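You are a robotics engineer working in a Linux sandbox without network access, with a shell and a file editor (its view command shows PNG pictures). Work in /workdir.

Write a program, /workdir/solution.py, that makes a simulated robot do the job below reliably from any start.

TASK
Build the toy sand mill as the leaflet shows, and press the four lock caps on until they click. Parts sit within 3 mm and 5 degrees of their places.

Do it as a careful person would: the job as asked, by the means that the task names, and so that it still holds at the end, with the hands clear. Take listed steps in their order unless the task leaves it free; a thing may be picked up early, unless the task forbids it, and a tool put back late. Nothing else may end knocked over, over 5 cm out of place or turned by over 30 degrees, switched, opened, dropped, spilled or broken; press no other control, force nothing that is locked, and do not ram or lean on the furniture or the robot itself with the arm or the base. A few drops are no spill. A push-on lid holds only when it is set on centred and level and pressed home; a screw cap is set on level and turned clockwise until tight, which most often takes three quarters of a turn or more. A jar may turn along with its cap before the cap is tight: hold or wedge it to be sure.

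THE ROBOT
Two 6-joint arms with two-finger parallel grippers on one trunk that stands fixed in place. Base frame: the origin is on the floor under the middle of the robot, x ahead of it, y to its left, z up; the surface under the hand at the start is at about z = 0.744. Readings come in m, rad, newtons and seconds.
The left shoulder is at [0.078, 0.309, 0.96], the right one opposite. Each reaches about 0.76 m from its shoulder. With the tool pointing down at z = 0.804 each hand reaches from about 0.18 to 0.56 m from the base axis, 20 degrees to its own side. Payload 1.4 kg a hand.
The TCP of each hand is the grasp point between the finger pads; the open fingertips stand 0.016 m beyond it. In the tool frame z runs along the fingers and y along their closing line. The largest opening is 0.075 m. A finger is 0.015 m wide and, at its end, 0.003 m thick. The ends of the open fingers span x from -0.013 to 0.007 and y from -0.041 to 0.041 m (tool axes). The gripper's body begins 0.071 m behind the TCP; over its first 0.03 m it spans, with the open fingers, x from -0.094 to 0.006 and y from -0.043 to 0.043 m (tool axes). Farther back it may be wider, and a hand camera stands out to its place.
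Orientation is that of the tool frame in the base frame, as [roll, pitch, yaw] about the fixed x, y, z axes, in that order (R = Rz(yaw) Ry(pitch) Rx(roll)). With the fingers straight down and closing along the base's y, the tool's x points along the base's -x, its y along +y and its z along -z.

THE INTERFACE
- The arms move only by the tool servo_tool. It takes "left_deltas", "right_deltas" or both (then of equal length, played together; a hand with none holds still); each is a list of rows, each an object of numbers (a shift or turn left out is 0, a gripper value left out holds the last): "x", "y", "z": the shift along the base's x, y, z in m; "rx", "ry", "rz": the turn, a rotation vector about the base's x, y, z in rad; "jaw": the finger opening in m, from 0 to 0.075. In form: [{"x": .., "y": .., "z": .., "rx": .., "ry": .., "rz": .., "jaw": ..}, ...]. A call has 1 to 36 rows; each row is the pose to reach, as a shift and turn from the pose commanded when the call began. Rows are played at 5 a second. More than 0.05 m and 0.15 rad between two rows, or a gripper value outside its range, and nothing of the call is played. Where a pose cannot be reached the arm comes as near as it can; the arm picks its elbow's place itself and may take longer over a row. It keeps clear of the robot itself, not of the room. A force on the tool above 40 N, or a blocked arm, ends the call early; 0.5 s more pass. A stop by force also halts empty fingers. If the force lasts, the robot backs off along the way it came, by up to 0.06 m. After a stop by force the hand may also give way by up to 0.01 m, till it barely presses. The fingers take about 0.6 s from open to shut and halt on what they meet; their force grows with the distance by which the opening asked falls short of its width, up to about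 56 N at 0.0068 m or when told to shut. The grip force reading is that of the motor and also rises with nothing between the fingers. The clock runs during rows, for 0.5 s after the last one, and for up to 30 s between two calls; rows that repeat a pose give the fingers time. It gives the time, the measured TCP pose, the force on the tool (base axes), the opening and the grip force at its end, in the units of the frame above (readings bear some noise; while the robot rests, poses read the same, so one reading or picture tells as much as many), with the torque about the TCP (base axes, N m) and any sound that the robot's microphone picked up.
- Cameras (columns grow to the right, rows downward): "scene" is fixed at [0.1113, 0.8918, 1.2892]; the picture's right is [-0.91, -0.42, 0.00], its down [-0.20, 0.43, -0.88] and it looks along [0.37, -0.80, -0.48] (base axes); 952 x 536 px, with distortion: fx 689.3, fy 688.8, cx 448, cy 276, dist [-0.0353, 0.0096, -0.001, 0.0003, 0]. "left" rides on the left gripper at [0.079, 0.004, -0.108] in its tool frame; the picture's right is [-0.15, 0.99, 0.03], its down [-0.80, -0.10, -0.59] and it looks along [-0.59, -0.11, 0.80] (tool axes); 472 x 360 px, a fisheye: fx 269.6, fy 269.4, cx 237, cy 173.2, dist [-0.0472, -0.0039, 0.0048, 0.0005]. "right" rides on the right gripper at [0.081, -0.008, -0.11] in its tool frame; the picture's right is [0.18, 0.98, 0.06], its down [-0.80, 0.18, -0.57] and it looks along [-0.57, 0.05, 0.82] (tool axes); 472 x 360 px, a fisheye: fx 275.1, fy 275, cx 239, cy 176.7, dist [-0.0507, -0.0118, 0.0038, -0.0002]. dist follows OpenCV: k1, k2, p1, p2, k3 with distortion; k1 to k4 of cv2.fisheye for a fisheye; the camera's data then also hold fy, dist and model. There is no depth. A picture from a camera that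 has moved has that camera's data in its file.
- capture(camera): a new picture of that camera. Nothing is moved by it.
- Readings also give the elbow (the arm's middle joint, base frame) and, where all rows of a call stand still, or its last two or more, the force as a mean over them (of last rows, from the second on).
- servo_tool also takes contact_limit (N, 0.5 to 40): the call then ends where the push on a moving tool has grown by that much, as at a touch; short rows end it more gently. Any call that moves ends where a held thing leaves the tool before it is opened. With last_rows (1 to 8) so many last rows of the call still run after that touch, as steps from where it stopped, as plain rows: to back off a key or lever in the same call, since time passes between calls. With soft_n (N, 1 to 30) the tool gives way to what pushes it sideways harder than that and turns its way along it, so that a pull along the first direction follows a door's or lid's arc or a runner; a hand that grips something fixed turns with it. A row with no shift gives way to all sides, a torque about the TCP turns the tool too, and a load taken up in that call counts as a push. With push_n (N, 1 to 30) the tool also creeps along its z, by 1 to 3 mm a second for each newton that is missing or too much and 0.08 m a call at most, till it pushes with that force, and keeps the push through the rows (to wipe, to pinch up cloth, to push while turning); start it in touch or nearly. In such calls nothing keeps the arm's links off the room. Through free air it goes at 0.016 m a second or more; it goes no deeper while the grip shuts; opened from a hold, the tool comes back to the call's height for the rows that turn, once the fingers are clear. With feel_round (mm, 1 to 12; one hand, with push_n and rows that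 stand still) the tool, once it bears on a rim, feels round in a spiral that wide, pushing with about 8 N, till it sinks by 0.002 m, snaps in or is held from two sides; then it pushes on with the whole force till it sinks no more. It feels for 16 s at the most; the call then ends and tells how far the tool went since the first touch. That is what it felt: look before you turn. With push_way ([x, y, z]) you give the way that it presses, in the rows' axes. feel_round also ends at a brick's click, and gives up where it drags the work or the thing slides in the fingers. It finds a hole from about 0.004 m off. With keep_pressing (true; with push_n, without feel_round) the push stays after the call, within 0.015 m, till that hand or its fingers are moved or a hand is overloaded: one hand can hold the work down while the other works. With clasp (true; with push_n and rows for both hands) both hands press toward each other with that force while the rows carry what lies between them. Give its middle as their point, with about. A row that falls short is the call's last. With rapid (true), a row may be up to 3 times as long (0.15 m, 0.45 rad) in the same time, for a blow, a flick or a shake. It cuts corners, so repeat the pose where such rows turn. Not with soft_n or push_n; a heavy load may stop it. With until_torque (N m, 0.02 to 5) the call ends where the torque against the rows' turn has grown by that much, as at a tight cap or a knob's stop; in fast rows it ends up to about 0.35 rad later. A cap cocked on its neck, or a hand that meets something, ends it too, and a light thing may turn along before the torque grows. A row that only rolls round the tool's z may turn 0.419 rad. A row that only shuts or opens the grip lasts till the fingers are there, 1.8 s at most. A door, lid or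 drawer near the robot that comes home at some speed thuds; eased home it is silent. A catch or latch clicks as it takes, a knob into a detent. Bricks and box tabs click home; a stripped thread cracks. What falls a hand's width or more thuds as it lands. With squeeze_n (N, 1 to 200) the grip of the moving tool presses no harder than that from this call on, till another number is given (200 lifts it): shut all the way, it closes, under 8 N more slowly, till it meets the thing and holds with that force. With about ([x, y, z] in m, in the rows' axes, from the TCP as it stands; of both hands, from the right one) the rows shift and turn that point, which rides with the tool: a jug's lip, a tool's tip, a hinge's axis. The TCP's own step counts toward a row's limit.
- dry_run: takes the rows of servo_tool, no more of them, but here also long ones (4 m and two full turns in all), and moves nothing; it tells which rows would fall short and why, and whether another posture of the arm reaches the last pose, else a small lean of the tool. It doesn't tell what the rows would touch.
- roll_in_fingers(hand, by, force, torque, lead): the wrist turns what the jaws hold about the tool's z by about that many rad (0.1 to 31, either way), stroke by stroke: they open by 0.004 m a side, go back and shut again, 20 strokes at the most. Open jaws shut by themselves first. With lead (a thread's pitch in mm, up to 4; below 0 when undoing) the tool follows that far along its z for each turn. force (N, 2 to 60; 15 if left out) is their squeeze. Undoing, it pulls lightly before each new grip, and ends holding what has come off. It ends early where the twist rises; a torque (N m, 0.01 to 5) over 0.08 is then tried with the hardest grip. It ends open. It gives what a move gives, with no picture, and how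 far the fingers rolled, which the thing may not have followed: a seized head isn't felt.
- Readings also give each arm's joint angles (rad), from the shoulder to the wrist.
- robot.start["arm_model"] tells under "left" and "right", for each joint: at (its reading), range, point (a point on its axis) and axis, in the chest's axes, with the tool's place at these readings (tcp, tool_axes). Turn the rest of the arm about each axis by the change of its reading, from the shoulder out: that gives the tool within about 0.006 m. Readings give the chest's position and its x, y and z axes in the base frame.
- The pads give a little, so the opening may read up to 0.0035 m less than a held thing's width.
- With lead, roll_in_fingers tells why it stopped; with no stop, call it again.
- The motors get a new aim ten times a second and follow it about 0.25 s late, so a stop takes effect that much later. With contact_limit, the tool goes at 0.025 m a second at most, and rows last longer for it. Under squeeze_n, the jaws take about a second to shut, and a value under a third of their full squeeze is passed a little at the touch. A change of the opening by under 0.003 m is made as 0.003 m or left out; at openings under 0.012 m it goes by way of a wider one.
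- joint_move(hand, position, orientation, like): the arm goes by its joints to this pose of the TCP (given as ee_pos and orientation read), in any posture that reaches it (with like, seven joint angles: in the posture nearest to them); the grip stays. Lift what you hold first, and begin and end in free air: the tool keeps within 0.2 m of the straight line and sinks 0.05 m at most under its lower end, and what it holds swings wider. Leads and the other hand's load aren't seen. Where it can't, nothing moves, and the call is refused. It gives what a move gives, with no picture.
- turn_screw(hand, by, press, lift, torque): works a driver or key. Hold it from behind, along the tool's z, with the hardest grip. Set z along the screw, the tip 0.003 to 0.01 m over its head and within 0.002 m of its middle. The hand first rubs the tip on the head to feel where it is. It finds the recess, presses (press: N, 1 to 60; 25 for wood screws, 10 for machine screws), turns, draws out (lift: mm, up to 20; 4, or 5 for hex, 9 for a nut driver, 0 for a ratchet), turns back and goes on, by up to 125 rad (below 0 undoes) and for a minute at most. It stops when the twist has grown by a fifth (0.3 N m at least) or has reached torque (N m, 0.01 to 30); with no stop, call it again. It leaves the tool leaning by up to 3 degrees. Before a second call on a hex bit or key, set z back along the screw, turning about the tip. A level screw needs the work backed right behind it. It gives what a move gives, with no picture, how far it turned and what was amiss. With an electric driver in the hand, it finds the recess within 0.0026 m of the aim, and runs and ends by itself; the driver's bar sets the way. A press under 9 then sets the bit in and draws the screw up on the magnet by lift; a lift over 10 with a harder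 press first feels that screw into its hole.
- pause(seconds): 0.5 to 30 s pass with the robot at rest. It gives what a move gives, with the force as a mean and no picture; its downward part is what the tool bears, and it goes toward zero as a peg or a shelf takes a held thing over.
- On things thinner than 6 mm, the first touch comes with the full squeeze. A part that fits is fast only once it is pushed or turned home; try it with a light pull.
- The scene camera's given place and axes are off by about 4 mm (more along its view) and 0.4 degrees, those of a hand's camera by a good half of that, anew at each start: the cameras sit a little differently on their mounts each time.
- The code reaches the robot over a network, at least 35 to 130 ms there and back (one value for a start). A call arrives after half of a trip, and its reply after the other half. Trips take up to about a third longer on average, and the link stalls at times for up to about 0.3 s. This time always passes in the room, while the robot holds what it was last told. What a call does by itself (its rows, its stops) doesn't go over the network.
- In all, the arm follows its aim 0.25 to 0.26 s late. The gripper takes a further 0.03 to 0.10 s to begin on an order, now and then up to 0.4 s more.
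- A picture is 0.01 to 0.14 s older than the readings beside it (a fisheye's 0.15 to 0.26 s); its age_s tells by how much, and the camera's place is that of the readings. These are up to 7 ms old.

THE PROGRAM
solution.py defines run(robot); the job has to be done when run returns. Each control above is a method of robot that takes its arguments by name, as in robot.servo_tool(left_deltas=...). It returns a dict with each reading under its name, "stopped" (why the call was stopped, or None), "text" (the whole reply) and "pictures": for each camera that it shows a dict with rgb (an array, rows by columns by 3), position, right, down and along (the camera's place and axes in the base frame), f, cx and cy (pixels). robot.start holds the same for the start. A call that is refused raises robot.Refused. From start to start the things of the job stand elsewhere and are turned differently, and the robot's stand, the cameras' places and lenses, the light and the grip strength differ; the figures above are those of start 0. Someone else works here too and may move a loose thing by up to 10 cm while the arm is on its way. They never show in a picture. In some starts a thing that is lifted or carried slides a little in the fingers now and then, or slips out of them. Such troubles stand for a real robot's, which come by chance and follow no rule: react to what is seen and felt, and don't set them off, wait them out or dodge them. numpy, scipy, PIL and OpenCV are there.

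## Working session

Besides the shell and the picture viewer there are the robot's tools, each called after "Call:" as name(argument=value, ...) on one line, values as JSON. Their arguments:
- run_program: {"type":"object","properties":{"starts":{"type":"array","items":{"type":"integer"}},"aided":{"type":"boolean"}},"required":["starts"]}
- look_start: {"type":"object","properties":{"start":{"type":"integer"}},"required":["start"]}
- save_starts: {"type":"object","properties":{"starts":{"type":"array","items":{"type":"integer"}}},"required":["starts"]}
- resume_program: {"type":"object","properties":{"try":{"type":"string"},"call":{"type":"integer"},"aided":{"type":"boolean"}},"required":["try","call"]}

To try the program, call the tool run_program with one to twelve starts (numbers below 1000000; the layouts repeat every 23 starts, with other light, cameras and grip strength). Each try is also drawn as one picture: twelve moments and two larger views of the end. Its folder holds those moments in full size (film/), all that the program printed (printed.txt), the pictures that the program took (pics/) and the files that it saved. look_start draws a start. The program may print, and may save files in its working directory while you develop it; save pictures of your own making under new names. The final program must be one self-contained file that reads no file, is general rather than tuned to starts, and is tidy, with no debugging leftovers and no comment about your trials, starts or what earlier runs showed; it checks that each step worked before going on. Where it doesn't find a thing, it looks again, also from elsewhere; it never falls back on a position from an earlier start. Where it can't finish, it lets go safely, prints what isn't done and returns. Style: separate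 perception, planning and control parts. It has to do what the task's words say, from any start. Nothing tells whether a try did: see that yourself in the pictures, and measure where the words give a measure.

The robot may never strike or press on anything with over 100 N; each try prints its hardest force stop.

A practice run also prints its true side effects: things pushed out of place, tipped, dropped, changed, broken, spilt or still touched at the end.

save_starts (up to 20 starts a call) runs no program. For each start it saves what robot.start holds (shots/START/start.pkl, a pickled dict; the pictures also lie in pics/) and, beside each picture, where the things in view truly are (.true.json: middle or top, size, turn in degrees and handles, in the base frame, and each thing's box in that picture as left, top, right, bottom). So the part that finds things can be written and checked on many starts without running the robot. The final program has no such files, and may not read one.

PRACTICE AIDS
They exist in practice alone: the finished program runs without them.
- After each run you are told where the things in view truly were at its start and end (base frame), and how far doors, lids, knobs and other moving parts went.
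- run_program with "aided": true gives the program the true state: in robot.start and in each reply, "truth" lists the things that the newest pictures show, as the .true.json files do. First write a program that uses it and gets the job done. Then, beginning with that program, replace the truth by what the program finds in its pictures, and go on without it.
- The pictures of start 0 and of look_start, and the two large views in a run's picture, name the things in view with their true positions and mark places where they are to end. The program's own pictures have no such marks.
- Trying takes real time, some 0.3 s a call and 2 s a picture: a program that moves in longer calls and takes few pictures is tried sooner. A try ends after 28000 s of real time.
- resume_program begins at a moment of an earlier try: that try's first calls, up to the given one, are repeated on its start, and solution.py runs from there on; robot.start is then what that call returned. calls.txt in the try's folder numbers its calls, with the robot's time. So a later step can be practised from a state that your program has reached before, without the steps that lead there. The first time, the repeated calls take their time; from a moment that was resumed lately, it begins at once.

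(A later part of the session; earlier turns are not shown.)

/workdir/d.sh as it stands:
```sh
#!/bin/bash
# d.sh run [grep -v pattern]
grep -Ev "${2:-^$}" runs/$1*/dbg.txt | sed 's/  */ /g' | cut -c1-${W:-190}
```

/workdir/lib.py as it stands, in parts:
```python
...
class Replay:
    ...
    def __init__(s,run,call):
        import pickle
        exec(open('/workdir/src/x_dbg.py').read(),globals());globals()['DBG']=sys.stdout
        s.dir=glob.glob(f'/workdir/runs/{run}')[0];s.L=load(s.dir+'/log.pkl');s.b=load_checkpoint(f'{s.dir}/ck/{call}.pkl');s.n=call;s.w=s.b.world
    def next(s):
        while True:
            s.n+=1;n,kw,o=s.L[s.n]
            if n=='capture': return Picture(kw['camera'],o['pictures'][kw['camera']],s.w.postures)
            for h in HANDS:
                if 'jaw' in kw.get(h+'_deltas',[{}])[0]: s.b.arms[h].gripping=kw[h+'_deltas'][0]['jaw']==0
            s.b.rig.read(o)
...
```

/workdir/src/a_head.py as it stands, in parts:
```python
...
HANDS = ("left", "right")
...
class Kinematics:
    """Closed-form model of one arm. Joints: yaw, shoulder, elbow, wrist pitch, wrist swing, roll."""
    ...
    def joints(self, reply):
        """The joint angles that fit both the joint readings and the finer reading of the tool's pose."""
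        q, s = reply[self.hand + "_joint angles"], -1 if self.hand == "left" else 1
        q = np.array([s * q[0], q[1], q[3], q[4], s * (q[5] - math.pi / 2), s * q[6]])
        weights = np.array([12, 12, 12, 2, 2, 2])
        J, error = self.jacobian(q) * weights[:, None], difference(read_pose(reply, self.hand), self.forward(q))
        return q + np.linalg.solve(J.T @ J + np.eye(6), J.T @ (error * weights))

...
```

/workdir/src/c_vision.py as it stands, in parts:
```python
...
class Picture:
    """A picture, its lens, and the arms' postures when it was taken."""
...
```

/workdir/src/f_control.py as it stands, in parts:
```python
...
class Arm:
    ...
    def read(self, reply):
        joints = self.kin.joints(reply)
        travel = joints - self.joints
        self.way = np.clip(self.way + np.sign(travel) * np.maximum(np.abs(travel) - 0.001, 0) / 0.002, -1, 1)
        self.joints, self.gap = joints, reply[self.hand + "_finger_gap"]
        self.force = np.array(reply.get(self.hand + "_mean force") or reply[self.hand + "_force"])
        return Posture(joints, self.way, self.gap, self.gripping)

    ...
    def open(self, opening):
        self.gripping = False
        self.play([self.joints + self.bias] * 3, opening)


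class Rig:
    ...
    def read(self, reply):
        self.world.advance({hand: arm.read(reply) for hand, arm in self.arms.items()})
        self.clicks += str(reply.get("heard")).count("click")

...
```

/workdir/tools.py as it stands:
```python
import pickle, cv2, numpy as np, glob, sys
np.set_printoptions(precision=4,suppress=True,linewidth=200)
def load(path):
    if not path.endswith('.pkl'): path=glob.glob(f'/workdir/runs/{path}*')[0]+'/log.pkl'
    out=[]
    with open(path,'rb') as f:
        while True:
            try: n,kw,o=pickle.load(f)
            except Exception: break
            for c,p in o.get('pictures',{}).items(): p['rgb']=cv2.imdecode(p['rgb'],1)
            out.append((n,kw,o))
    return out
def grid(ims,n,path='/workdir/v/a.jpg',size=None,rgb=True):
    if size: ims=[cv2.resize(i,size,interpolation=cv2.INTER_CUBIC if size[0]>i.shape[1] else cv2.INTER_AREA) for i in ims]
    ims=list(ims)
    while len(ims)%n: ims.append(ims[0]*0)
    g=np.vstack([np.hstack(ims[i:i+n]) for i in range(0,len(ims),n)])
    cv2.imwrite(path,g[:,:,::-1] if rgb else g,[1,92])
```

View /workdir/v/a.jpg

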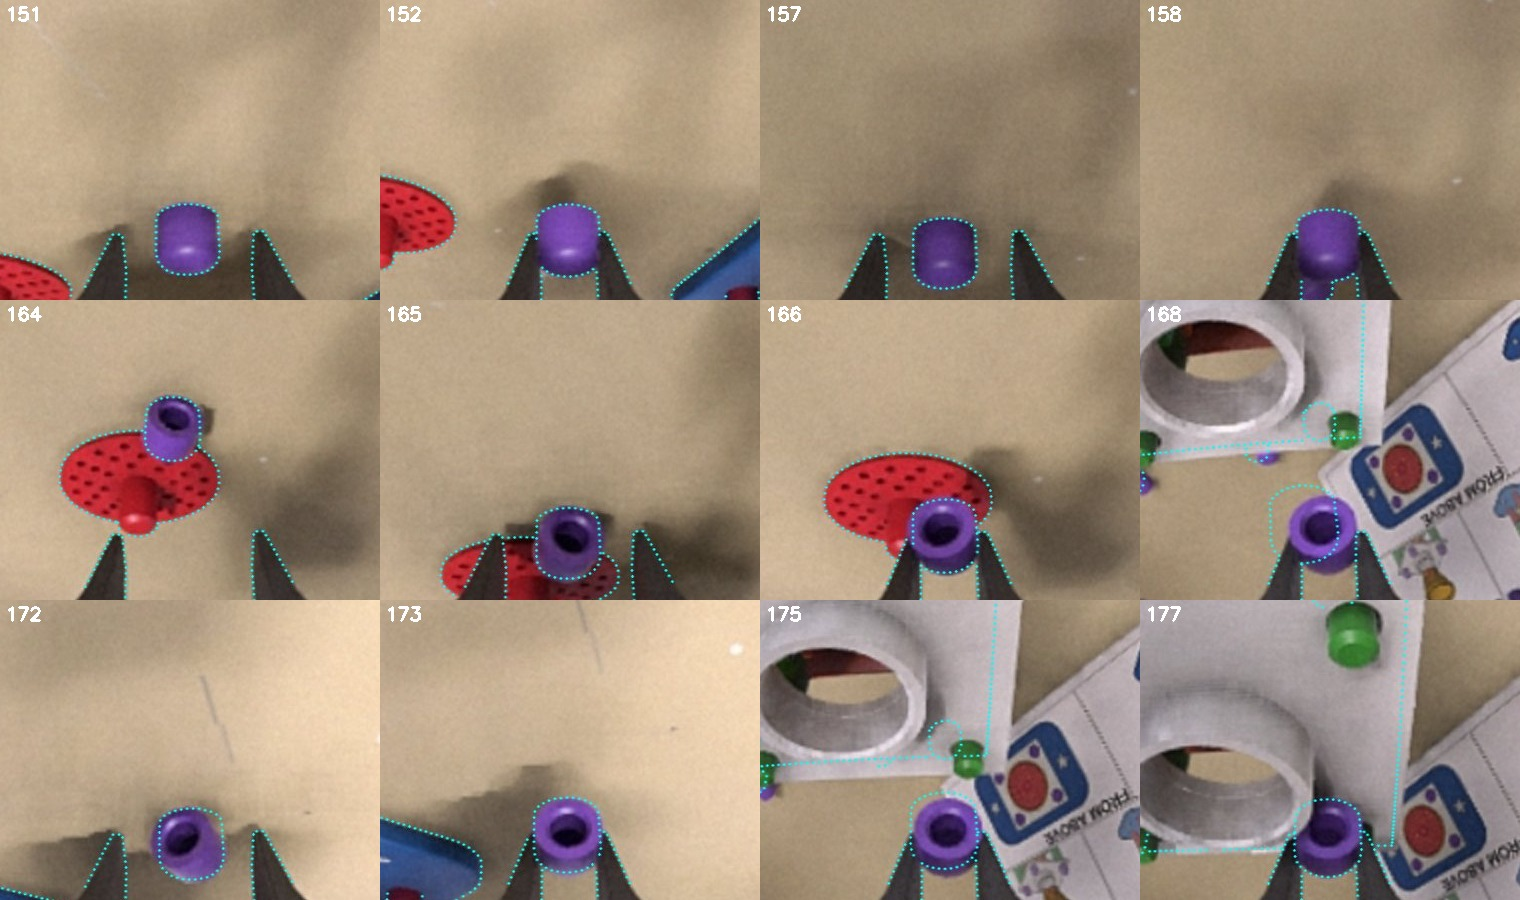

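```bash
cd /workdir && cat >> tools.py <<'EOF'
def loadq(path):
    if not path.endswith('.pkl'): path=glob.glob(f'/workdir/runs/{path}')[0]+'/log.pkl'
    out=[]
    with open(path,'rb') as f:
        while True:
            try: out.append(pickle.load(f))
            except Exception: break
    return out
EOF
python3 - <<'EOF'
import re
s=open('/workdir/lib.py').read()
s=s.replace("s.L=load(s.dir+'/log.pkl')","s.L=loadq(s.dir+'/log.pkl')").replace("return Picture(kw['camera'],o['pictures'][kw['camera']],s.w.postures)","d=o['pictures'][kw['camera']];return Picture(kw['camera'],dict(d,rgb=cv2.imdecode(d['rgb'],1)),s.w.postures)")
open('/workdir/lib.py','w').write(s)
EOF
cat > t22.py <<'EOF'
from lib import *
L=loadq('009_start2');k=Kinematics('left',L[0][2])
for i in list(range(364,376))+list(range(385,391))+list(range(403,409)):
    n,kw,o=L[i]
    if n=='capture': continue
    print(i,len(kw.get('left_deltas',[])),o['time'],k.joints(o),o['left_ee_pos'],o['left_finger_gap'],o['left_grip_force'],o['left_force'])
    if i in(374,389):
        for r in kw['left_deltas']: print('    ',np.array(list(r.values())))
EOF
python3 t22.py; cat runs/009_start2/printed.txt | tail -5; sed -n 370,378p runs/009_start2/calls.txt | cut -c1-200
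```

```text
365 24 578.2 [-0.6647  0.3411  2.2426 -0.0103 -0.0304 -0.1233] [0.3601, 0.0644, 0.8065] 0.0389 0.1 [0.0, 0.2, 2.2]
367 9 580.8 [-0.6673  0.4774  2.2778 -0.1883 -0.0323 -0.1223] [0.361, 0.0628, 0.7646] 0.0389 0.1 [0.1, 0.3, 1.5]
369 4 582.5 [-0.6646  0.4818  2.2778 -0.1934 -0.0305 -0.1224] [0.3617, 0.0632, 0.7635] 0.0389 0.1 [-1.0, 0.5, 1.9]
370 5 584.1 [-0.6639  0.4798  2.278  -0.1936 -0.0288 -0.1218] [0.362, 0.063, 0.7642] 0.017 54.8 [-0.1, -0.7, 0.2]
371 7 586.1 [-0.6605  0.3792  2.2491 -0.0654 -0.0281 -0.1204] [0.3638, 0.0632, 0.7961] 0.017 54.4 [0.5, -0.5, -2.4]
374 36 589.4 [-0.6611  0.1093  2.0081  0.4363 -0.0284 -0.1187] [0.3646, 0.0624, 0.9221] 0.0 41.8 [0.5, 0.7, -2.1]
     [-0.0001  0.0007 -0.0008  0.0083 -0.0008  0.0136]
     [ 0.0012 -0.0003  0.005   0.0044 -0.0055  0.0134]
     [ 0.0011 -0.0002  0.0111  0.0043 -0.0055  0.0134]
     [ 0.0007  0.0001  0.0223  0.0043 -0.0056  0.0134]
     [ 0.0001  0.0006  0.0426  0.0041 -0.0058  0.0134]
     [-0.0005  0.001   0.0629  0.004  -0.006   0.0134]
     [-0.0011  0.0015  0.0832  0.0039 -0.0061  0.0134]
     [-0.0018  0.002   0.1034  0.0038 -0.0062  0.0134]
     [-0.0025  0.0026  0.1235  0.0037 -0.0063  0.0134]
     [-0.0032  0.0031  0.1437  0.0037 -0.0064  0.0134]
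     [-0.0039  0.0037  0.1638  0.0036 -0.0064  0.0134]
     [-0.0047  0.0043  0.1838  0.0036 -0.0065  0.0134]
     [-0.0055  0.0049  0.2038  0.0036 -0.0065  0.0134]
     [-0.004   0.0038  0.2076  0.0309  0.0283  0.0133]
     [-0.0041  0.0038  0.2275  0.031   0.0284  0.0133]
     [ 0.0074  0.0038  0.2276  0.0411  0.0444 -0.0156]
     [ 0.0191  0.0043  0.227   0.0545  0.0568 -0.0331]
     [ 0.0308  0.0054  0.2258  0.0666  0.0694 -0.0508]
     [ 0.0424  0.0069  0.2239  0.0775  0.0821 -0.0685]
     [ 0.0538  0.009   0.2214  0.0872  0.0948 -0.0862]
     [ 0.0651  0.0117  0.2183  0.0957  0.1075 -0.104 ]
     [ 0.0761  0.0148  0.2145  0.1029  0.1202 -0.1218]
     [ 0.0868  0.0185  0.2102  0.1089  0.1327 -0.1396]
     [ 0.0971  0.0227  0.2053  0.1136  0.145  -0.1573]
     [ 0.1071  0.0274  0.1999  0.1171  0.1571 -0.1751]
     [ 0.1166  0.0326  0.1939  0.1195  0.1689 -0.1927]
     [ 0.1256  0.0384  0.1874  0.1206  0.1804 -0.2103]
     [ 0.1341  0.0445  0.1804  0.1205  0.1914 -0.2278]
     [ 0.1419  0.0512  0.173   0.1193  0.202  -0.2452]
     [ 0.1492  0.0582  0.1652  0.117   0.212  -0.2624]
     [ 0.1557  0.0656  0.157   0.1136  0.2216 -0.2794]
     [ 0.1615  0.0734  0.1484  0.1091  0.2304 -0.2963]
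     [ 0.1758  0.0691  0.1351  0.1045  0.1987 -0.2955]
     [ 0.1824  0.0671  0.1201  0.1045  0.199  -0.2955]
     [ 0.1887  0.0652  0.1043  0.1046  0.1992 -0.2955]
     [ 0.1974  0.0626  0.1288  0.0937  0.1246 -0.2933]
375 3 590.6 [-0.6595  0.1095  2.0109  0.435  -0.027  -0.119 ] [0.3644, 0.0631, 0.9211] 0.0111 0.0 [-0.8, 0.2, -1.0]
385 5 610.0 [-0.7191  1.2268  0.82    0.5116  0.0218 -0.0465] [0.5148, -0.1057, 0.7653] 0.017 55.0 [1.7, -2.4, 0.1]
386 7 612.0 [-0.7164  1.185   0.7816  0.592   0.0221 -0.0457] [0.5159, -0.1045, 0.7955] 0.017 54.7 [0.0, -0.5, -1.6]
389 33 615.8 [-0.7107  1.1633  0.3983  1.1626  0.0208 -0.0403] [0.484, -0.0719, 0.8894] 0.0 42.4 [-0.8, 0.7, -0.6]
     [-0.0016 -0.     -0.0062  0.0097  0.0029  0.0109]
     [-0.0006 -0.0009  0.0029  0.0037 -0.0037  0.0108]
     [-0.0008 -0.0007  0.0089  0.0037 -0.0037  0.0108]
     [-0.0014 -0.0002  0.0199  0.0037 -0.0037  0.0108]
     [-0.0023  0.0006  0.0399  0.0037 -0.0038  0.0108]
     [-0.0087  0.0061  0.0161  0.0526  0.0518  0.0106]
     [-0.0087  0.0061  0.036   0.0528  0.052   0.0106]
     [-0.0216  0.0174  0.0162  0.112   0.1193  0.0103]
     [-0.0353  0.0293 -0.0017  0.1712  0.1865  0.0101]
     [-0.0335  0.0277  0.0278  0.1468  0.1588  0.0102]
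     [-0.0329  0.0272  0.0572  0.1224  0.1311  0.0103]
     [-0.0374  0.0311  0.0742  0.1227  0.1314  0.0103]
     [-0.0422  0.0353  0.0905  0.1229  0.1317  0.0103]
     [-0.0472  0.0397  0.106   0.1232  0.132   0.0103]
     [-0.0524  0.0442  0.1209  0.1235  0.1324  0.0103]
     [-0.0578  0.0489  0.135   0.1238  0.1327  0.0103]
     [-0.0634  0.0537  0.1484  0.1242  0.1331  0.0103]
     [-0.0477  0.0801  0.1504  0.1247  0.1457 -0.0229]
     [-0.0338  0.1064  0.1525  0.1274  0.1527 -0.0451]
     [-0.0215  0.1331  0.1547  0.127   0.158  -0.0671]
     [-0.0106  0.16    0.1571  0.1236  0.1613 -0.0886]
     [-0.0012  0.187   0.1595  0.1175  0.1622 -0.1097]
     [ 0.0067  0.2141  0.1621  0.1091  0.1604 -0.1301]
     [ 0.0133  0.2411  0.1648  0.0986  0.1558 -0.1497]
     [ 0.0212  0.2389  0.1419  0.1025  0.1743 -0.1502]
     [ 0.028   0.2369  0.1186  0.1063  0.1927 -0.1507]
     [ 0.0347  0.235   0.1034  0.1064  0.193  -0.1507]
     [ 0.0412  0.2331  0.0873  0.1064  0.1933 -0.1507]
     [ 0.0471  0.2314  0.1088  0.0927  0.1277 -0.1488]
     [ 0.0516  0.2301  0.1307  0.079   0.062  -0.1468]
     [ 0.0581  0.2283  0.1407  0.0679  0.0092 -0.1452]
     [ 0.0611  0.2274  0.1458  0.0623 -0.0172 -0.1443]
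     [ 0.0611  0.2274  0.1458  0.0623 -0.0172 -0.1443]
390 3 617.0 [-0.7094  1.1659  0.3938  1.1657  0.0206 -0.0408] [0.4845, -0.0713, 0.8892] 0.0111 0.0 [-0.4, 0.9, -0.4]
405 36 648.4 [-0.3028  1.0616  0.3318  1.275   0.2473  0.4906] [0.5847, 0.1146, 0.9594] 0.0167 55.3 [3.5, -1.0, -0.4]
406 1 649.2 [-0.3027  1.0559  0.3333  1.2675  0.2469  0.491 ] [0.5862, 0.1143, 0.9625] 0.0167 54.6 [3.3, -1.4, 1.1]
Setback: the tall side frame or its seat has shifted
Setback: stopped in row 10 (left hand): the held thing left the tool; the commanded pose is now the measured one
Setback: stopped in row 13 (left hand): the held thing left the tool; the commanded pose is now the measured one
Setback: the lock cap or its seat has shifted
Setback: the lock cap isn't where it was
370 584.1 s servo_tool
371 586.1 s servo_tool
372 586.2 s capture
373 586.3 s capture
374 589.4 s servo_tool
375 590.6 s servo_tool
376 594.5 s servo_tool
377 594.5 s capture
378 594.6 s capture
```

```bash
cd /workdir && ./d.sh 009_start2 'settle|scene' | grep -B4 -A6 'doesn.t sit' | cut -c1-100; cat > t22.py <<'EOF'
from lib import *
L=loadq(sys.argv[1]);K={h:Kinematics(h,L[0][2]) for h in HANDS}
for i in range(int(sys.argv[2]),int(sys.argv[3])):
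    n,kw,o=L[i]
    if n=='capture': continue
    h='left' if 'left_deltas' in kw else 'right'
    print(i,len(kw.get(h+'_deltas',[])),o['time'],K[h].joints(o),o[h+'_ee_pos'],o[h+'_finger_gap'],o[h+'_grip_force'],o[h+'_force'])
    if str(i) in sys.argv[4:]:
        for r in kw[h+'_deltas']: print('    ',np.array(list(r.values())))
EOF
python3 t22.py 009_start2 108 117 112; python3 t22.py 009_start2 237 246 241
```

```text
 push 5 [-1.1 0.1 0.1 -1.1 -4.5 1.6] [ 0.7 -0.3 4.5]
 pic 46 left short 97/0.99 base 124/0.88
 RESULT [ 0.5 0. 0.3 35.2 -63.1 7.2] [0.6 4.2]
 TRUTH [ 0.1 31.6 46.1] z [10.8 81.4] yaw 0.0 tilt 5 base [0.555, 0.124, 0.748] -60.0
SETBACK the short side frame doesn't sit right
MOVE short left tilt 20 width 10 final cost 0.5 [583.3 136.3 748.3] -> [582.8 136.2 748. ] call 114 
 pic 48 left short 133/0.95
SETBACK the short side frame has moved
MOVE short left tilt 20 width 10 final cost 0.5 [574.3 137.9 747.8] -> [582.8 136.3 748. ] call 116 
 pic 49 left short 127/0.99
 pic 50 left short 135/0.95
--
 regain tall
 pic 97 left tall 113/0.97 base 119/1.00 short 41/0.68
 RESULT [ -3.4 -1.1 2.8 -210.9 -122.1 3127.2] [2.7 9. ]
 TRUTH [ 0.3 22. 115.7] z [ 66.7 165.8] yaw 0.0 tilt 10 base [0.551, 0.123, 0.748] -57.0
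SETBACK the tall side frame doesn't sit right
MOVE tall left tilt 30 width 19 final cost 2.7 [573.2 135.7 807.6] -> [574.8 136.4 805.4] call 243 w
 regain tall
 pic 99 left tall 152/0.84
SETBACK the tall side frame has moved
MOVE tall left tilt 20 width 19 final cost 2.8 [565.5 142. 801.2] -> [574.7 136.4 805.4] call 245 wa
 pic 100 left tall 103/0.83
109 8 184.2 [-0.1427  1.2666  0.5289  1.2739  0.5017  1.4402] [0.5844, 0.1826, 0.8023] 0.0184 55.8 [-4.5, 0.0, 0.9]
110 10 186.8 [-0.1427  1.265   0.5312  1.2737  0.5036  1.4406] [0.5841, 0.1824, 0.8026] 0.0184 54.9 [0.7, -0.3, 4.5]
111 3 188.0 [-0.1418  1.264   0.5309  1.2742  0.5054  1.4414] [0.5844, 0.1825, 0.8033] 0.0303 0.1 [3.1, -0.9, 0.3]
112 9 190.4 [-0.1385  1.3003  0.3961  1.4573  0.5071  1.448 ] [0.566, 0.1866, 0.8188] 0.0303 0.0 [-1.7, -0.4, -1.4]
     [-0.0032  0.0013 -0.0099 -0.0109  0.0224 -0.004 ]
     [-0.0036  0.0016 -0.0058 -0.014   0.026  -0.0047]
     [-0.0036  0.0016  0.0001 -0.0143  0.026  -0.0047]
     [-0.0036  0.0016  0.0059 -0.0146  0.0261 -0.0048]
     [-0.006   0.0019  0.0088 -0.0133  0.0376 -0.0048]
     [-0.0312  0.0052 -0.0148  0.0025  0.1597 -0.0037]
     [-0.0222  0.004   0.024  -0.0067  0.0926 -0.0044]
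     [-0.0235  0.0041  0.0295 -0.0069  0.0928 -0.0044]
     [-0.0235  0.0041  0.0295 -0.0069  0.0928 -0.0044]
115 25 196.7 [-0.2969  1.0312  0.8669  0.8796  0.1796  0.6569] [0.5865, 0.1356, 0.8347] 0.0303 0.1 [-0.3, -0.5, 1.8]
238 7 365.0 [-0.2768  1.1028  0.6112  1.117   0.2203  0.6139] [0.5824, 0.1396, 0.8622] 0.009 55.1 [-2.8, 0.8, 0.5]
239 10 367.6 [-0.2762  1.1033  0.6276  1.1063  0.2206  0.6131] [0.5815, 0.1401, 0.8576] 0.009 55.0 [1.3, -0.1, -1.0]
240 3 368.8 [-0.2759  1.1028  0.6272  1.1061  0.2194  0.6131] [0.5818, 0.1404, 0.858] 0.0211 0.1 [-0.9, 1.1, -1.7]
241 9 371.2 [-0.2715  1.1927  0.3773  1.3559  0.2195  0.615 ] [0.5647, 0.1477, 0.8737] 0.0211 0.0 [2.8, -1.2, -0.7]
     [-0.0022  0.0013 -0.0107 -0.0011  0.0251 -0.0071]
     [-0.0024  0.0017 -0.0066 -0.0025  0.0297 -0.0086]
     [-0.0023  0.002  -0.0007 -0.0025  0.0299 -0.0082]
     [-0.0022  0.0022  0.0051 -0.0025  0.0301 -0.0077]
     [-0.0021  0.0025  0.0109 -0.0025  0.0304 -0.0072]
     [-0.0231  0.0086 -0.015   0.0292  0.1473 -0.0061]
     [-0.0184  0.0076  0.0247  0.0113  0.0816 -0.006 ]
     [-0.0201  0.0083  0.0298  0.0113  0.0819 -0.0055]
     [-0.0201  0.0083  0.0298  0.0113  0.0819 -0.0055]
244 32 380.3 [-0.3105  0.5585  1.3382  0.6652 -0.1548 -0.1182] [0.5478, 0.165, 0.9383] 0.0389 0.1 [0.7, 0.4, 1.1]
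```

```bash
cd /workdir && ls && wc -l src/*.py && cat mk.sh && cat src/a_head.py src/b_shapes.py
```

```text
__pycache__
bak
cal.pkl
cal.py
d.sh
dev.py
dims.json
ed.py
g.py
gz.py
kin.pkl
layouts.pkl
lib.py
mk.sh
o1
o2
o3
o4
pics
runs
shots
solution.py
src
start0
t1.py
t10.py
t11.py
t12.py
t13.py
t14.py
t15.py
t16.py
t17.py
t18.py
t19.py
t2.py
t20.py
t21.py
t22.py
t3.py
t4.py
t5.py
t6.py
t7.py
t8.py
t9.py
tools.py
v
   156 src/a_head.py
   169 src/b_shapes.py
    97 src/b_shapes_dev.py
   211 src/c_vis_dev.py
   295 src/c_vision.py
   620 src/d_world.py
    19 src/e0.py
    39 src/e1.py
    27 src/e2.py
    51 src/e3.py
   311 src/e_plan.py
   151 src/f_control.py
   268 src/g_task.py
    36 src/x_dbg.py
    26 src/x_log.py
    17 src/x_run.py
  2493 total
#!/bin/bash
# mk.sh dev-tail : builds a dev solution
cat $(ls src/[a-h]_*.py | grep -v dev) src/x_log.py "$@" > solution.py && python3 -m py_compile solution.py
import os; os.environ["OPENBLAS_NUM_THREADS"] = "1"  # dev
import collections
import functools
import itertools
import math

import cv2
import numpy as np
from scipy import ndimage
from scipy.spatial import ConvexHull, cKDTree
from scipy.spatial.transform import Rotation

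# ======================================================================================
# Geometry and arm kinematics
# ======================================================================================

EX, EY, EZ = np.eye(3)
HANDS = ("left", "right")


def unit(v):
    v = np.asarray(v, float)
    return v / np.maximum(np.linalg.norm(v, axis=-1, keepdims=True), 1e-12)


def rot(vector):
    return cv2.Rodrigues(np.asarray(vector, float))[0]


def rotvec(matrix):
    return Rotation.from_matrix(matrix).as_rotvec()


def pose(position=(0, 0, 0), turn=None):
    T = np.eye(4)
    T[:3, 3] = position
    if turn is not None:
        T[:3, :3] = turn
    return T


def inverse(T):
    return pose(-T[:3, :3].T @ T[:3, 3], T[:3, :3].T)


def apply(T, points):
    return np.asarray(points, float) @ T[:3, :3].T + T[:3, 3]


def shifted(T, shift):
    return pose(T[:3, 3] + shift, T[:3, :3])


def difference(A, B):
    """Shift and turn, in the outer frame's axes, that take pose B to pose A."""
    return np.r_[A[:3, 3] - B[:3, 3], rotvec(A[:3, :3] @ B[:3, :3].T)]


def moved(T, step):
    return pose(T[:3, 3] + step[:3], rot(step[3:6]) @ T[:3, :3])


def skew(v):
    return np.array([[0, -v[2], v[1]], [v[2], 0, -v[0]], [-v[1], v[0], 0]])


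def adjoint(T):
    """Takes a twist (velocity at the origin, turn) from the pose's frame to the outer frame."""
    A = np.zeros((6, 6))
    A[:3, :3] = A[3:, 3:] = T[:3, :3]
    A[:3, 3:] = skew(T[:3, 3]) @ T[:3, :3]
    return A


def turning(a, b):
    """The shortest turn that takes direction a to direction b."""
    axis = np.cross(a, b)
    return rot(unit(axis) * math.atan2(np.linalg.norm(axis), np.dot(a, b)))


def read_pose(reply, hand):
    return pose(reply[hand + "_ee_pos"], Rotation.from_euler("xyz", reply[hand + "_orientation"]).as_matrix())


def heading(T):
    return math.atan2(T[1, 0], T[0, 0])


def wrap(angle, period=2 * math.pi):
    return (angle + period / 2) % period - period / 2


class Kinematics:
    """Closed-form model of one arm. Joints: yaw, shoulder, elbow, wrist pitch, wrist swing, roll."""

    OFFSET, UPPER, FORE, FORE_BEND, WRIST = 0.02, 0.264, 0.2523, -0.24, 0.0743
    TCP = np.array([0.044, 0.0, 0.166])
    LOW = np.array([-1.9, -1.0, 0.36, -1.535, -1.535, -2.059])
    HIGH = np.array([1.9, 2.059, 2.9, 1.535, 1.535, 2.059])

    def __init__(self, hand, start):
        self.hand = hand
        axis_point = start["arm_model"][hand]["point"][0]
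        self.origin = np.array([axis_point[0], axis_point[1], round(start["chest position"][2], 3)])

    def joints(self, reply):
        """The joint angles that fit both the joint readings and the finer reading of the tool's pose."""
        q, s = reply[self.hand + "_joint angles"], -1 if self.hand == "left" else 1
        q = np.array([s * q[0], q[1], q[3], q[4], s * (q[5] - math.pi / 2), s * q[6]])
        weights = np.array([12, 12, 12, 2, 2, 2])
        J, error = self.jacobian(q) * weights[:, None], difference(read_pose(reply, self.hand), self.forward(q))
        return q + np.linalg.solve(J.T @ J + np.eye(6), J.T @ (error * weights))

    def chain(self, q):
        """Tool pose, and a point on and the direction of each joint's axis."""
        yaw = rot(EZ * q[0])
        out, side = yaw[:, 0], yaw[:, 1]
        along = lambda angle: out * math.sin(angle) + EZ * math.cos(angle)
        shoulder = self.origin + self.OFFSET * out
        elbow = shoulder + self.UPPER * along(q[1])
        wrist = elbow + self.FORE * along(q[1] + q[2] + self.FORE_BEND)
        pitch = q[1] + q[2] + q[3]
        centre = wrist + self.WRIST * along(pitch)
        pitched = yaw @ rot(EY * pitch)
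        tool = pitched @ rot(EX * q[4]) @ rot(EZ * q[5])
        points = np.array([self.origin, shoulder, elbow, wrist, centre, centre])
        axes = np.array([EZ, side, side, side, pitched[:, 0], tool[:, 2]])
        return pose(centre + tool @ self.TCP, tool), points, axes

    def forward(self, q):
        return self.chain(q)[0]

    def jacobian(self, q, point=(0, 0, 0)):
        """Slopes of the shift of a point on the tool, and of the tool's turn."""
        T, points, axes = self.chain(q)
        return np.vstack([np.cross(axes, apply(T, point) - points).T, axes.T])

    def inverse(self, T):
        """Joint angles for one tool pose or a stack of them. Beyond the arm's length the elbow is straight."""
        R = T[..., :3, :3]
        x, y, z = np.moveaxis(T[..., :3, 3] - R @ self.TCP - self.origin, -1, 0)
        yaw = np.arctan2(y, x)
        cos, sin = np.cos(yaw)[..., None], np.sin(yaw)[..., None]
        out, side = cos * R[..., 0, :] + sin * R[..., 1, :], cos * R[..., 1, :] - sin * R[..., 0, :]
        swing, roll = -np.arcsin(np.clip(side[..., 2], -1, 1)), np.arctan2(side[..., 0], side[..., 1])
        pitch = np.arctan2(out[..., 2], R[..., 2, 2]) % (2 * math.pi)
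        r, h = np.hypot(x, y) - self.OFFSET - self.WRIST * np.sin(pitch), z - self.WRIST * np.cos(pitch)
        cos_bend = (r * r + h * h - self.UPPER ** 2 - self.FORE ** 2) / (2 * self.UPPER * self.FORE)
        bend = np.arccos(np.clip(cos_bend, -1, 1))
        shoulder = np.arctan2(r, h) - np.arctan2(self.FORE * np.sin(bend), self.UPPER + self.FORE * np.cos(bend))
        elbow = bend - self.FORE_BEND
        return np.stack([yaw, shoulder, elbow, pitch - shoulder - elbow, swing, roll], -1)

    def slack(self, q):
        """Distance in rad to the nearest joint limit."""
        return np.minimum(q - self.LOW, self.HIGH - q).min(-1)


# ======================================================================================
# Shapes of the parts and of the robot (mm; the kit's true scale is measured at run time)
# ======================================================================================

PIN_X, PIN_Y, PIN_RADIUS, PIN_HEIGHT = 38.27, 34.45, 4.88, 13.5
PLATE_HEIGHT, POST_RADIUS = 11.3, 9.27
POST_HEIGHT = {"short": 55.6, "tall": 83.7}
BAR_TOP = {"short": 37.0, "tall": 47.5}
PADDLE_RADIUS, DRUM_RADIUS = {"big": 36.1, "small": 26.6}, {"big": 29.55, "small": 20.5}
DRUM_HALF, AXLE_RADIUS = 16.15, 3.9
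DECK_THICKNESS, COLLAR_RADIUS, COLLAR_TOP = 5.0, 23.6, 21.0
HOPPER_RADIUS, HOPPER_HEIGHT, SPOUT_HEIGHT, LEDGE_HEIGHT = 35.8, 52.6, 10.2, 45.0
KNOB_RADIUS, KNOB_TOP, CAP_RADIUS, CAP_HEIGHT = 7.8, 22.4, 9.08, 15.2
TIP_LENGTH, TIP_HALF = 16.5, 6.5
KIT = {"base": 1, "tall": 2, "short": 2, "hopper": 1, "sieve": 1, "big": 1, "small": 1, "deck": 1, "cap": 4}
NAMES = {"base": "mill base", "short": "short side frame", "tall": "tall side frame", "big": "big paddle wheel",
         "small": "small paddle wheel", "deck": "top deck", "cap": "lock cap", "hopper": "sand hopper",
         "sieve": "hopper sieve"}
FRAMES, WHEELS, ROUND = ("short", "tall"), ("big", "small"), ("cap", "hopper", "sieve")
LEANS = {kind: np.radians(angles) for kind, angles in {
    "base": [0], "short": [0, 90], "tall": [0, 90], "big": [0, 44], "small": [0, 35], "deck": [0], "cap": [0, 90],
    "hopper": [0, 68, 180], "sieve": [0, 142]}.items()}
CORNERS = [(1, 1), (1, -1), (-1, -1), (-1, 1)]
MM = 0.001


class Piece:
    """A convex solid, given by its corners."""

    def __init__(self, corners, edged):
        self.corners = np.asarray(corners, float) * MM
        self.centre = (self.corners.min(0) + self.corners.max(0)) / 2
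        self.radius = np.linalg.norm(self.corners - self.centre, axis=1).max()
        self.planes = np.unique(ConvexHull(self.corners).equations.round(7), axis=0)
        self.edged = edged

    def distance(self, points):
        return (points @ self.planes[:, :3].T + self.planes[:, 3]).max(1)


class Shape:
    """A union of convex pieces. Pictures are searched for the outlines of the edged pieces and for the marks:
    level loops, each with the depth of the wall below it."""

    def __init__(self, edged=(), plain=(), marks=()):
        self.pieces = [Piece(p, True) for p in edged] + [Piece(p, False) for p in plain]
        self.marks = [(loop * MM, wall * MM) for loop, wall in marks]
        self.corners = np.vstack([p.corners for p in self.pieces])
        self.low, self.high = self.corners.min(0), self.corners.max(0)
        self.centre = (self.low + self.high) / 2
        self.radius = np.linalg.norm(self.corners - self.centre, axis=1).max()

    def distance(self, points):
        return np.min([piece.distance(points) for piece in self.pieces], axis=0)

    @functools.lru_cache(maxsize=None)
    def spread(self, count, depth):
        """Well spread points that lie at least that deep inside."""
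        points = np.random.default_rng(0).uniform(self.low, self.high, (12000, 3))
        points = np.vstack([points, self.corners])
        distance = self.distance(points)
        points = points[distance <= max(-depth, 0.6 * distance.min()) + 1e-6]
        gaps, chosen = np.linalg.norm(points - self.centre, axis=1) + 0.01, []
        for _ in range(count):
            chosen.append(points[gaps.argmax()])
            gaps = np.minimum(gaps, np.linalg.norm(points - chosen[-1], axis=1))
        return np.array(chosen)

    def skin(self):
        """Points on the surface, about 4 mm apart."""
        points = [self.corners]
        for piece in self.pieces:
            for triangle in piece.corners[ConvexHull(piece.corners).simplices]:
                n = int(np.linalg.norm(triangle - triangle[[1, 2, 0]], axis=1).max() / 0.004) + 1
                points.append(np.array([(i, j, n - i - j) for i in range(n + 1) for j in range(n + 1 - i)]) @ triangle / n)
        points = np.vstack(points)
        points = points[self.distance(points) > -0.0003]
        return points[np.unique((points / 0.004).round(), axis=0, return_index=True)[1]]


def circle(radius, count, x=0.0, y=0.0):
    angle = np.arange(count) * 2 * math.pi / count
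    radius = radius * (1 + (math.pi / count) ** 2 / 3)
    return np.c_[x + radius * np.cos(angle), y + radius * np.sin(angle)]


def level(outline, z):
    return np.c_[outline, np.full(len(outline), float(z))]


def lathe(profile, count, x=0.0, y=0.0):
    return np.vstack([level(circle(r, count, x, y), z) for r, z in profile])


def domed(radius, foot, top, fillet):
    return [(radius, foot)] + [(radius - fillet * (1 - math.cos(a)), top - fillet * (1 - math.sin(a)))
                               for a in np.radians([0, 30, 60, 90])]


def box(x, y, z):
    return np.array(list(itertools.product(x, y, z)), float)


def pin(x, y, foot):
    return lathe(domed(PIN_RADIUS, foot, foot + PIN_HEIGHT, 3.25), 12, x, y)


def base_shape():
    def rim(inset, z):
        angle = np.radians(np.arange(0, 91, 11.25))
        corner = np.c_[61.6 + (29 - inset) * np.cos(angle), 33.9 + (29 - inset) * np.sin(angle)]
        return level(np.vstack([corner * signs for signs in CORNERS]), z)
    plate = np.vstack([rim(1.35, 0), rim(0, 1.2), rim(0, PLATE_HEIGHT - 1.75), rim(1.75, PLATE_HEIGHT)])
    return Shape([plate] + [pin(i * PIN_X, j * PIN_Y, PLATE_HEIGHT) for i, j in CORNERS])


def frame_shape(kind):
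    top, bar = POST_HEIGHT[kind], BAR_TOP[kind]
    horn = [(4.65, 0), (4.65, 7.2), (7.2, 11.8), (12.6, 11.8), (18.9, 0)]
    pieces = [box((-31, 31), (-4.75, 4.75), (bar - 14.9, bar))]
    for side in (1, -1):
        pieces += [lathe([(POST_RADIUS, 0), (POST_RADIUS, top - 1.6), (POST_RADIUS - 1.6, top)], 20, side * PIN_X),
                   pin(side * PIN_X, 0, top),
                   np.array([(side * x, y, bar + z) for y in (-4.75, 4.75) for x, z in horn])]
    return Shape(pieces)


def wheel_shape(kind):
    rollers = [(DRUM_RADIUS[kind], DRUM_HALF, 28), (6.55, 28.25, 14), (AXLE_RADIUS, 44.75, 12)]
    paddle = box((-PADDLE_RADIUS[kind], PADDLE_RADIUS[kind]), (-DRUM_HALF, DRUM_HALF), (-1.4, 1.4))
    return Shape([lathe([(r, -half), (r, half)], count)[:, [0, 2, 1]] for r, half, count in rollers]
                 + [paddle @ rot(EY * math.radians(22.5 + 45 * k)).T for k in range(4)])


def deck_shape():
    holes = [(level(circle(4.53, 14, i * PIN_X, j * PIN_Y), DECK_THICKNESS), 0) for i, j in CORNERS]
    edge = level(np.array(CORNERS) * [52.2, 48.14], DECK_THICKNESS)
    return Shape(plain=[np.vstack([edge, edge * [1, 1, 0]]),
                        lathe([(COLLAR_RADIUS, DECK_THICKNESS), (COLLAR_RADIUS, COLLAR_TOP)], 28)],
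                 marks=holes + [(edge, DECK_THICKNESS)])


def finger_shape(side):
    """In tool axes, with the pad's face at y = 0."""
    tip = [(5.9, -0.1, 16.5), (5.9, 2.8, 16.5), (-7.2, -0.1, 16.5), (-7.2, 2.8, 16.5), (5.55, 8.1, -12),
           (5.55, 1.4, -55), (5.55, 15, -55), (-50, 1.4, -35), (-50, 12, -35), (-50, 1.4, -55), (-50, 15, -55)]
    root = [(5.5, 8, -12), (-20, 8, -12), (5.5, 27, -50), (5.5, 27, -58), (5.5, 1, -58), (-50, 1, -35),
            (-95, 1, -52), (-95, 1, -58), (-95, 25, -58), (-95, 25, -52)]
    return Shape([np.array(tip) * [1, side, 1]], [np.array(root) * [1, side, 1]])


SHAPES = {
    "base": base_shape(), "deck": deck_shape(),
    "short": frame_shape("short"), "tall": frame_shape("tall"),
    "big": wheel_shape("big"), "small": wheel_shape("small"),
    "hopper": Shape([lathe([(18.5, 0), (18.5, SPOUT_HEIGHT)], 24),
                     lathe([(20.5, SPOUT_HEIGHT), (HOPPER_RADIUS, 43.5), (HOPPER_RADIUS, HOPPER_HEIGHT)], 32)]),
    "sieve": Shape([lathe([(32.67, 0), (32.67, 2.3)], 32),
                    lathe([(KNOB_RADIUS, 2.3), (KNOB_RADIUS, KNOB_TOP - 1.5), (KNOB_RADIUS - 1.5, KNOB_TOP)], 16)]),
    "cap": Shape([lathe(domed(CAP_RADIUS, 0, CAP_HEIGHT, 4.0), 20)]),
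    "finger+": finger_shape(1), "finger-": finger_shape(-1),
    "palm": Shape(plain=[box((-94, 7), (-46, 46), (-86, -55)), lathe([(32, -86), (32, -200)], 10, -44)]),
    "bracket": Shape(plain=[box((-15, 75), (-12, 12), (-128, -114)), box((70, 100), (-22, 22), (-136, -105))]),
    "link": Shape(plain=[lathe([(45, -30), (45, 290)], 8)]),
    "wrist": Shape(plain=[lathe([(48, -40), (48, 105)], 8)]),
}
```

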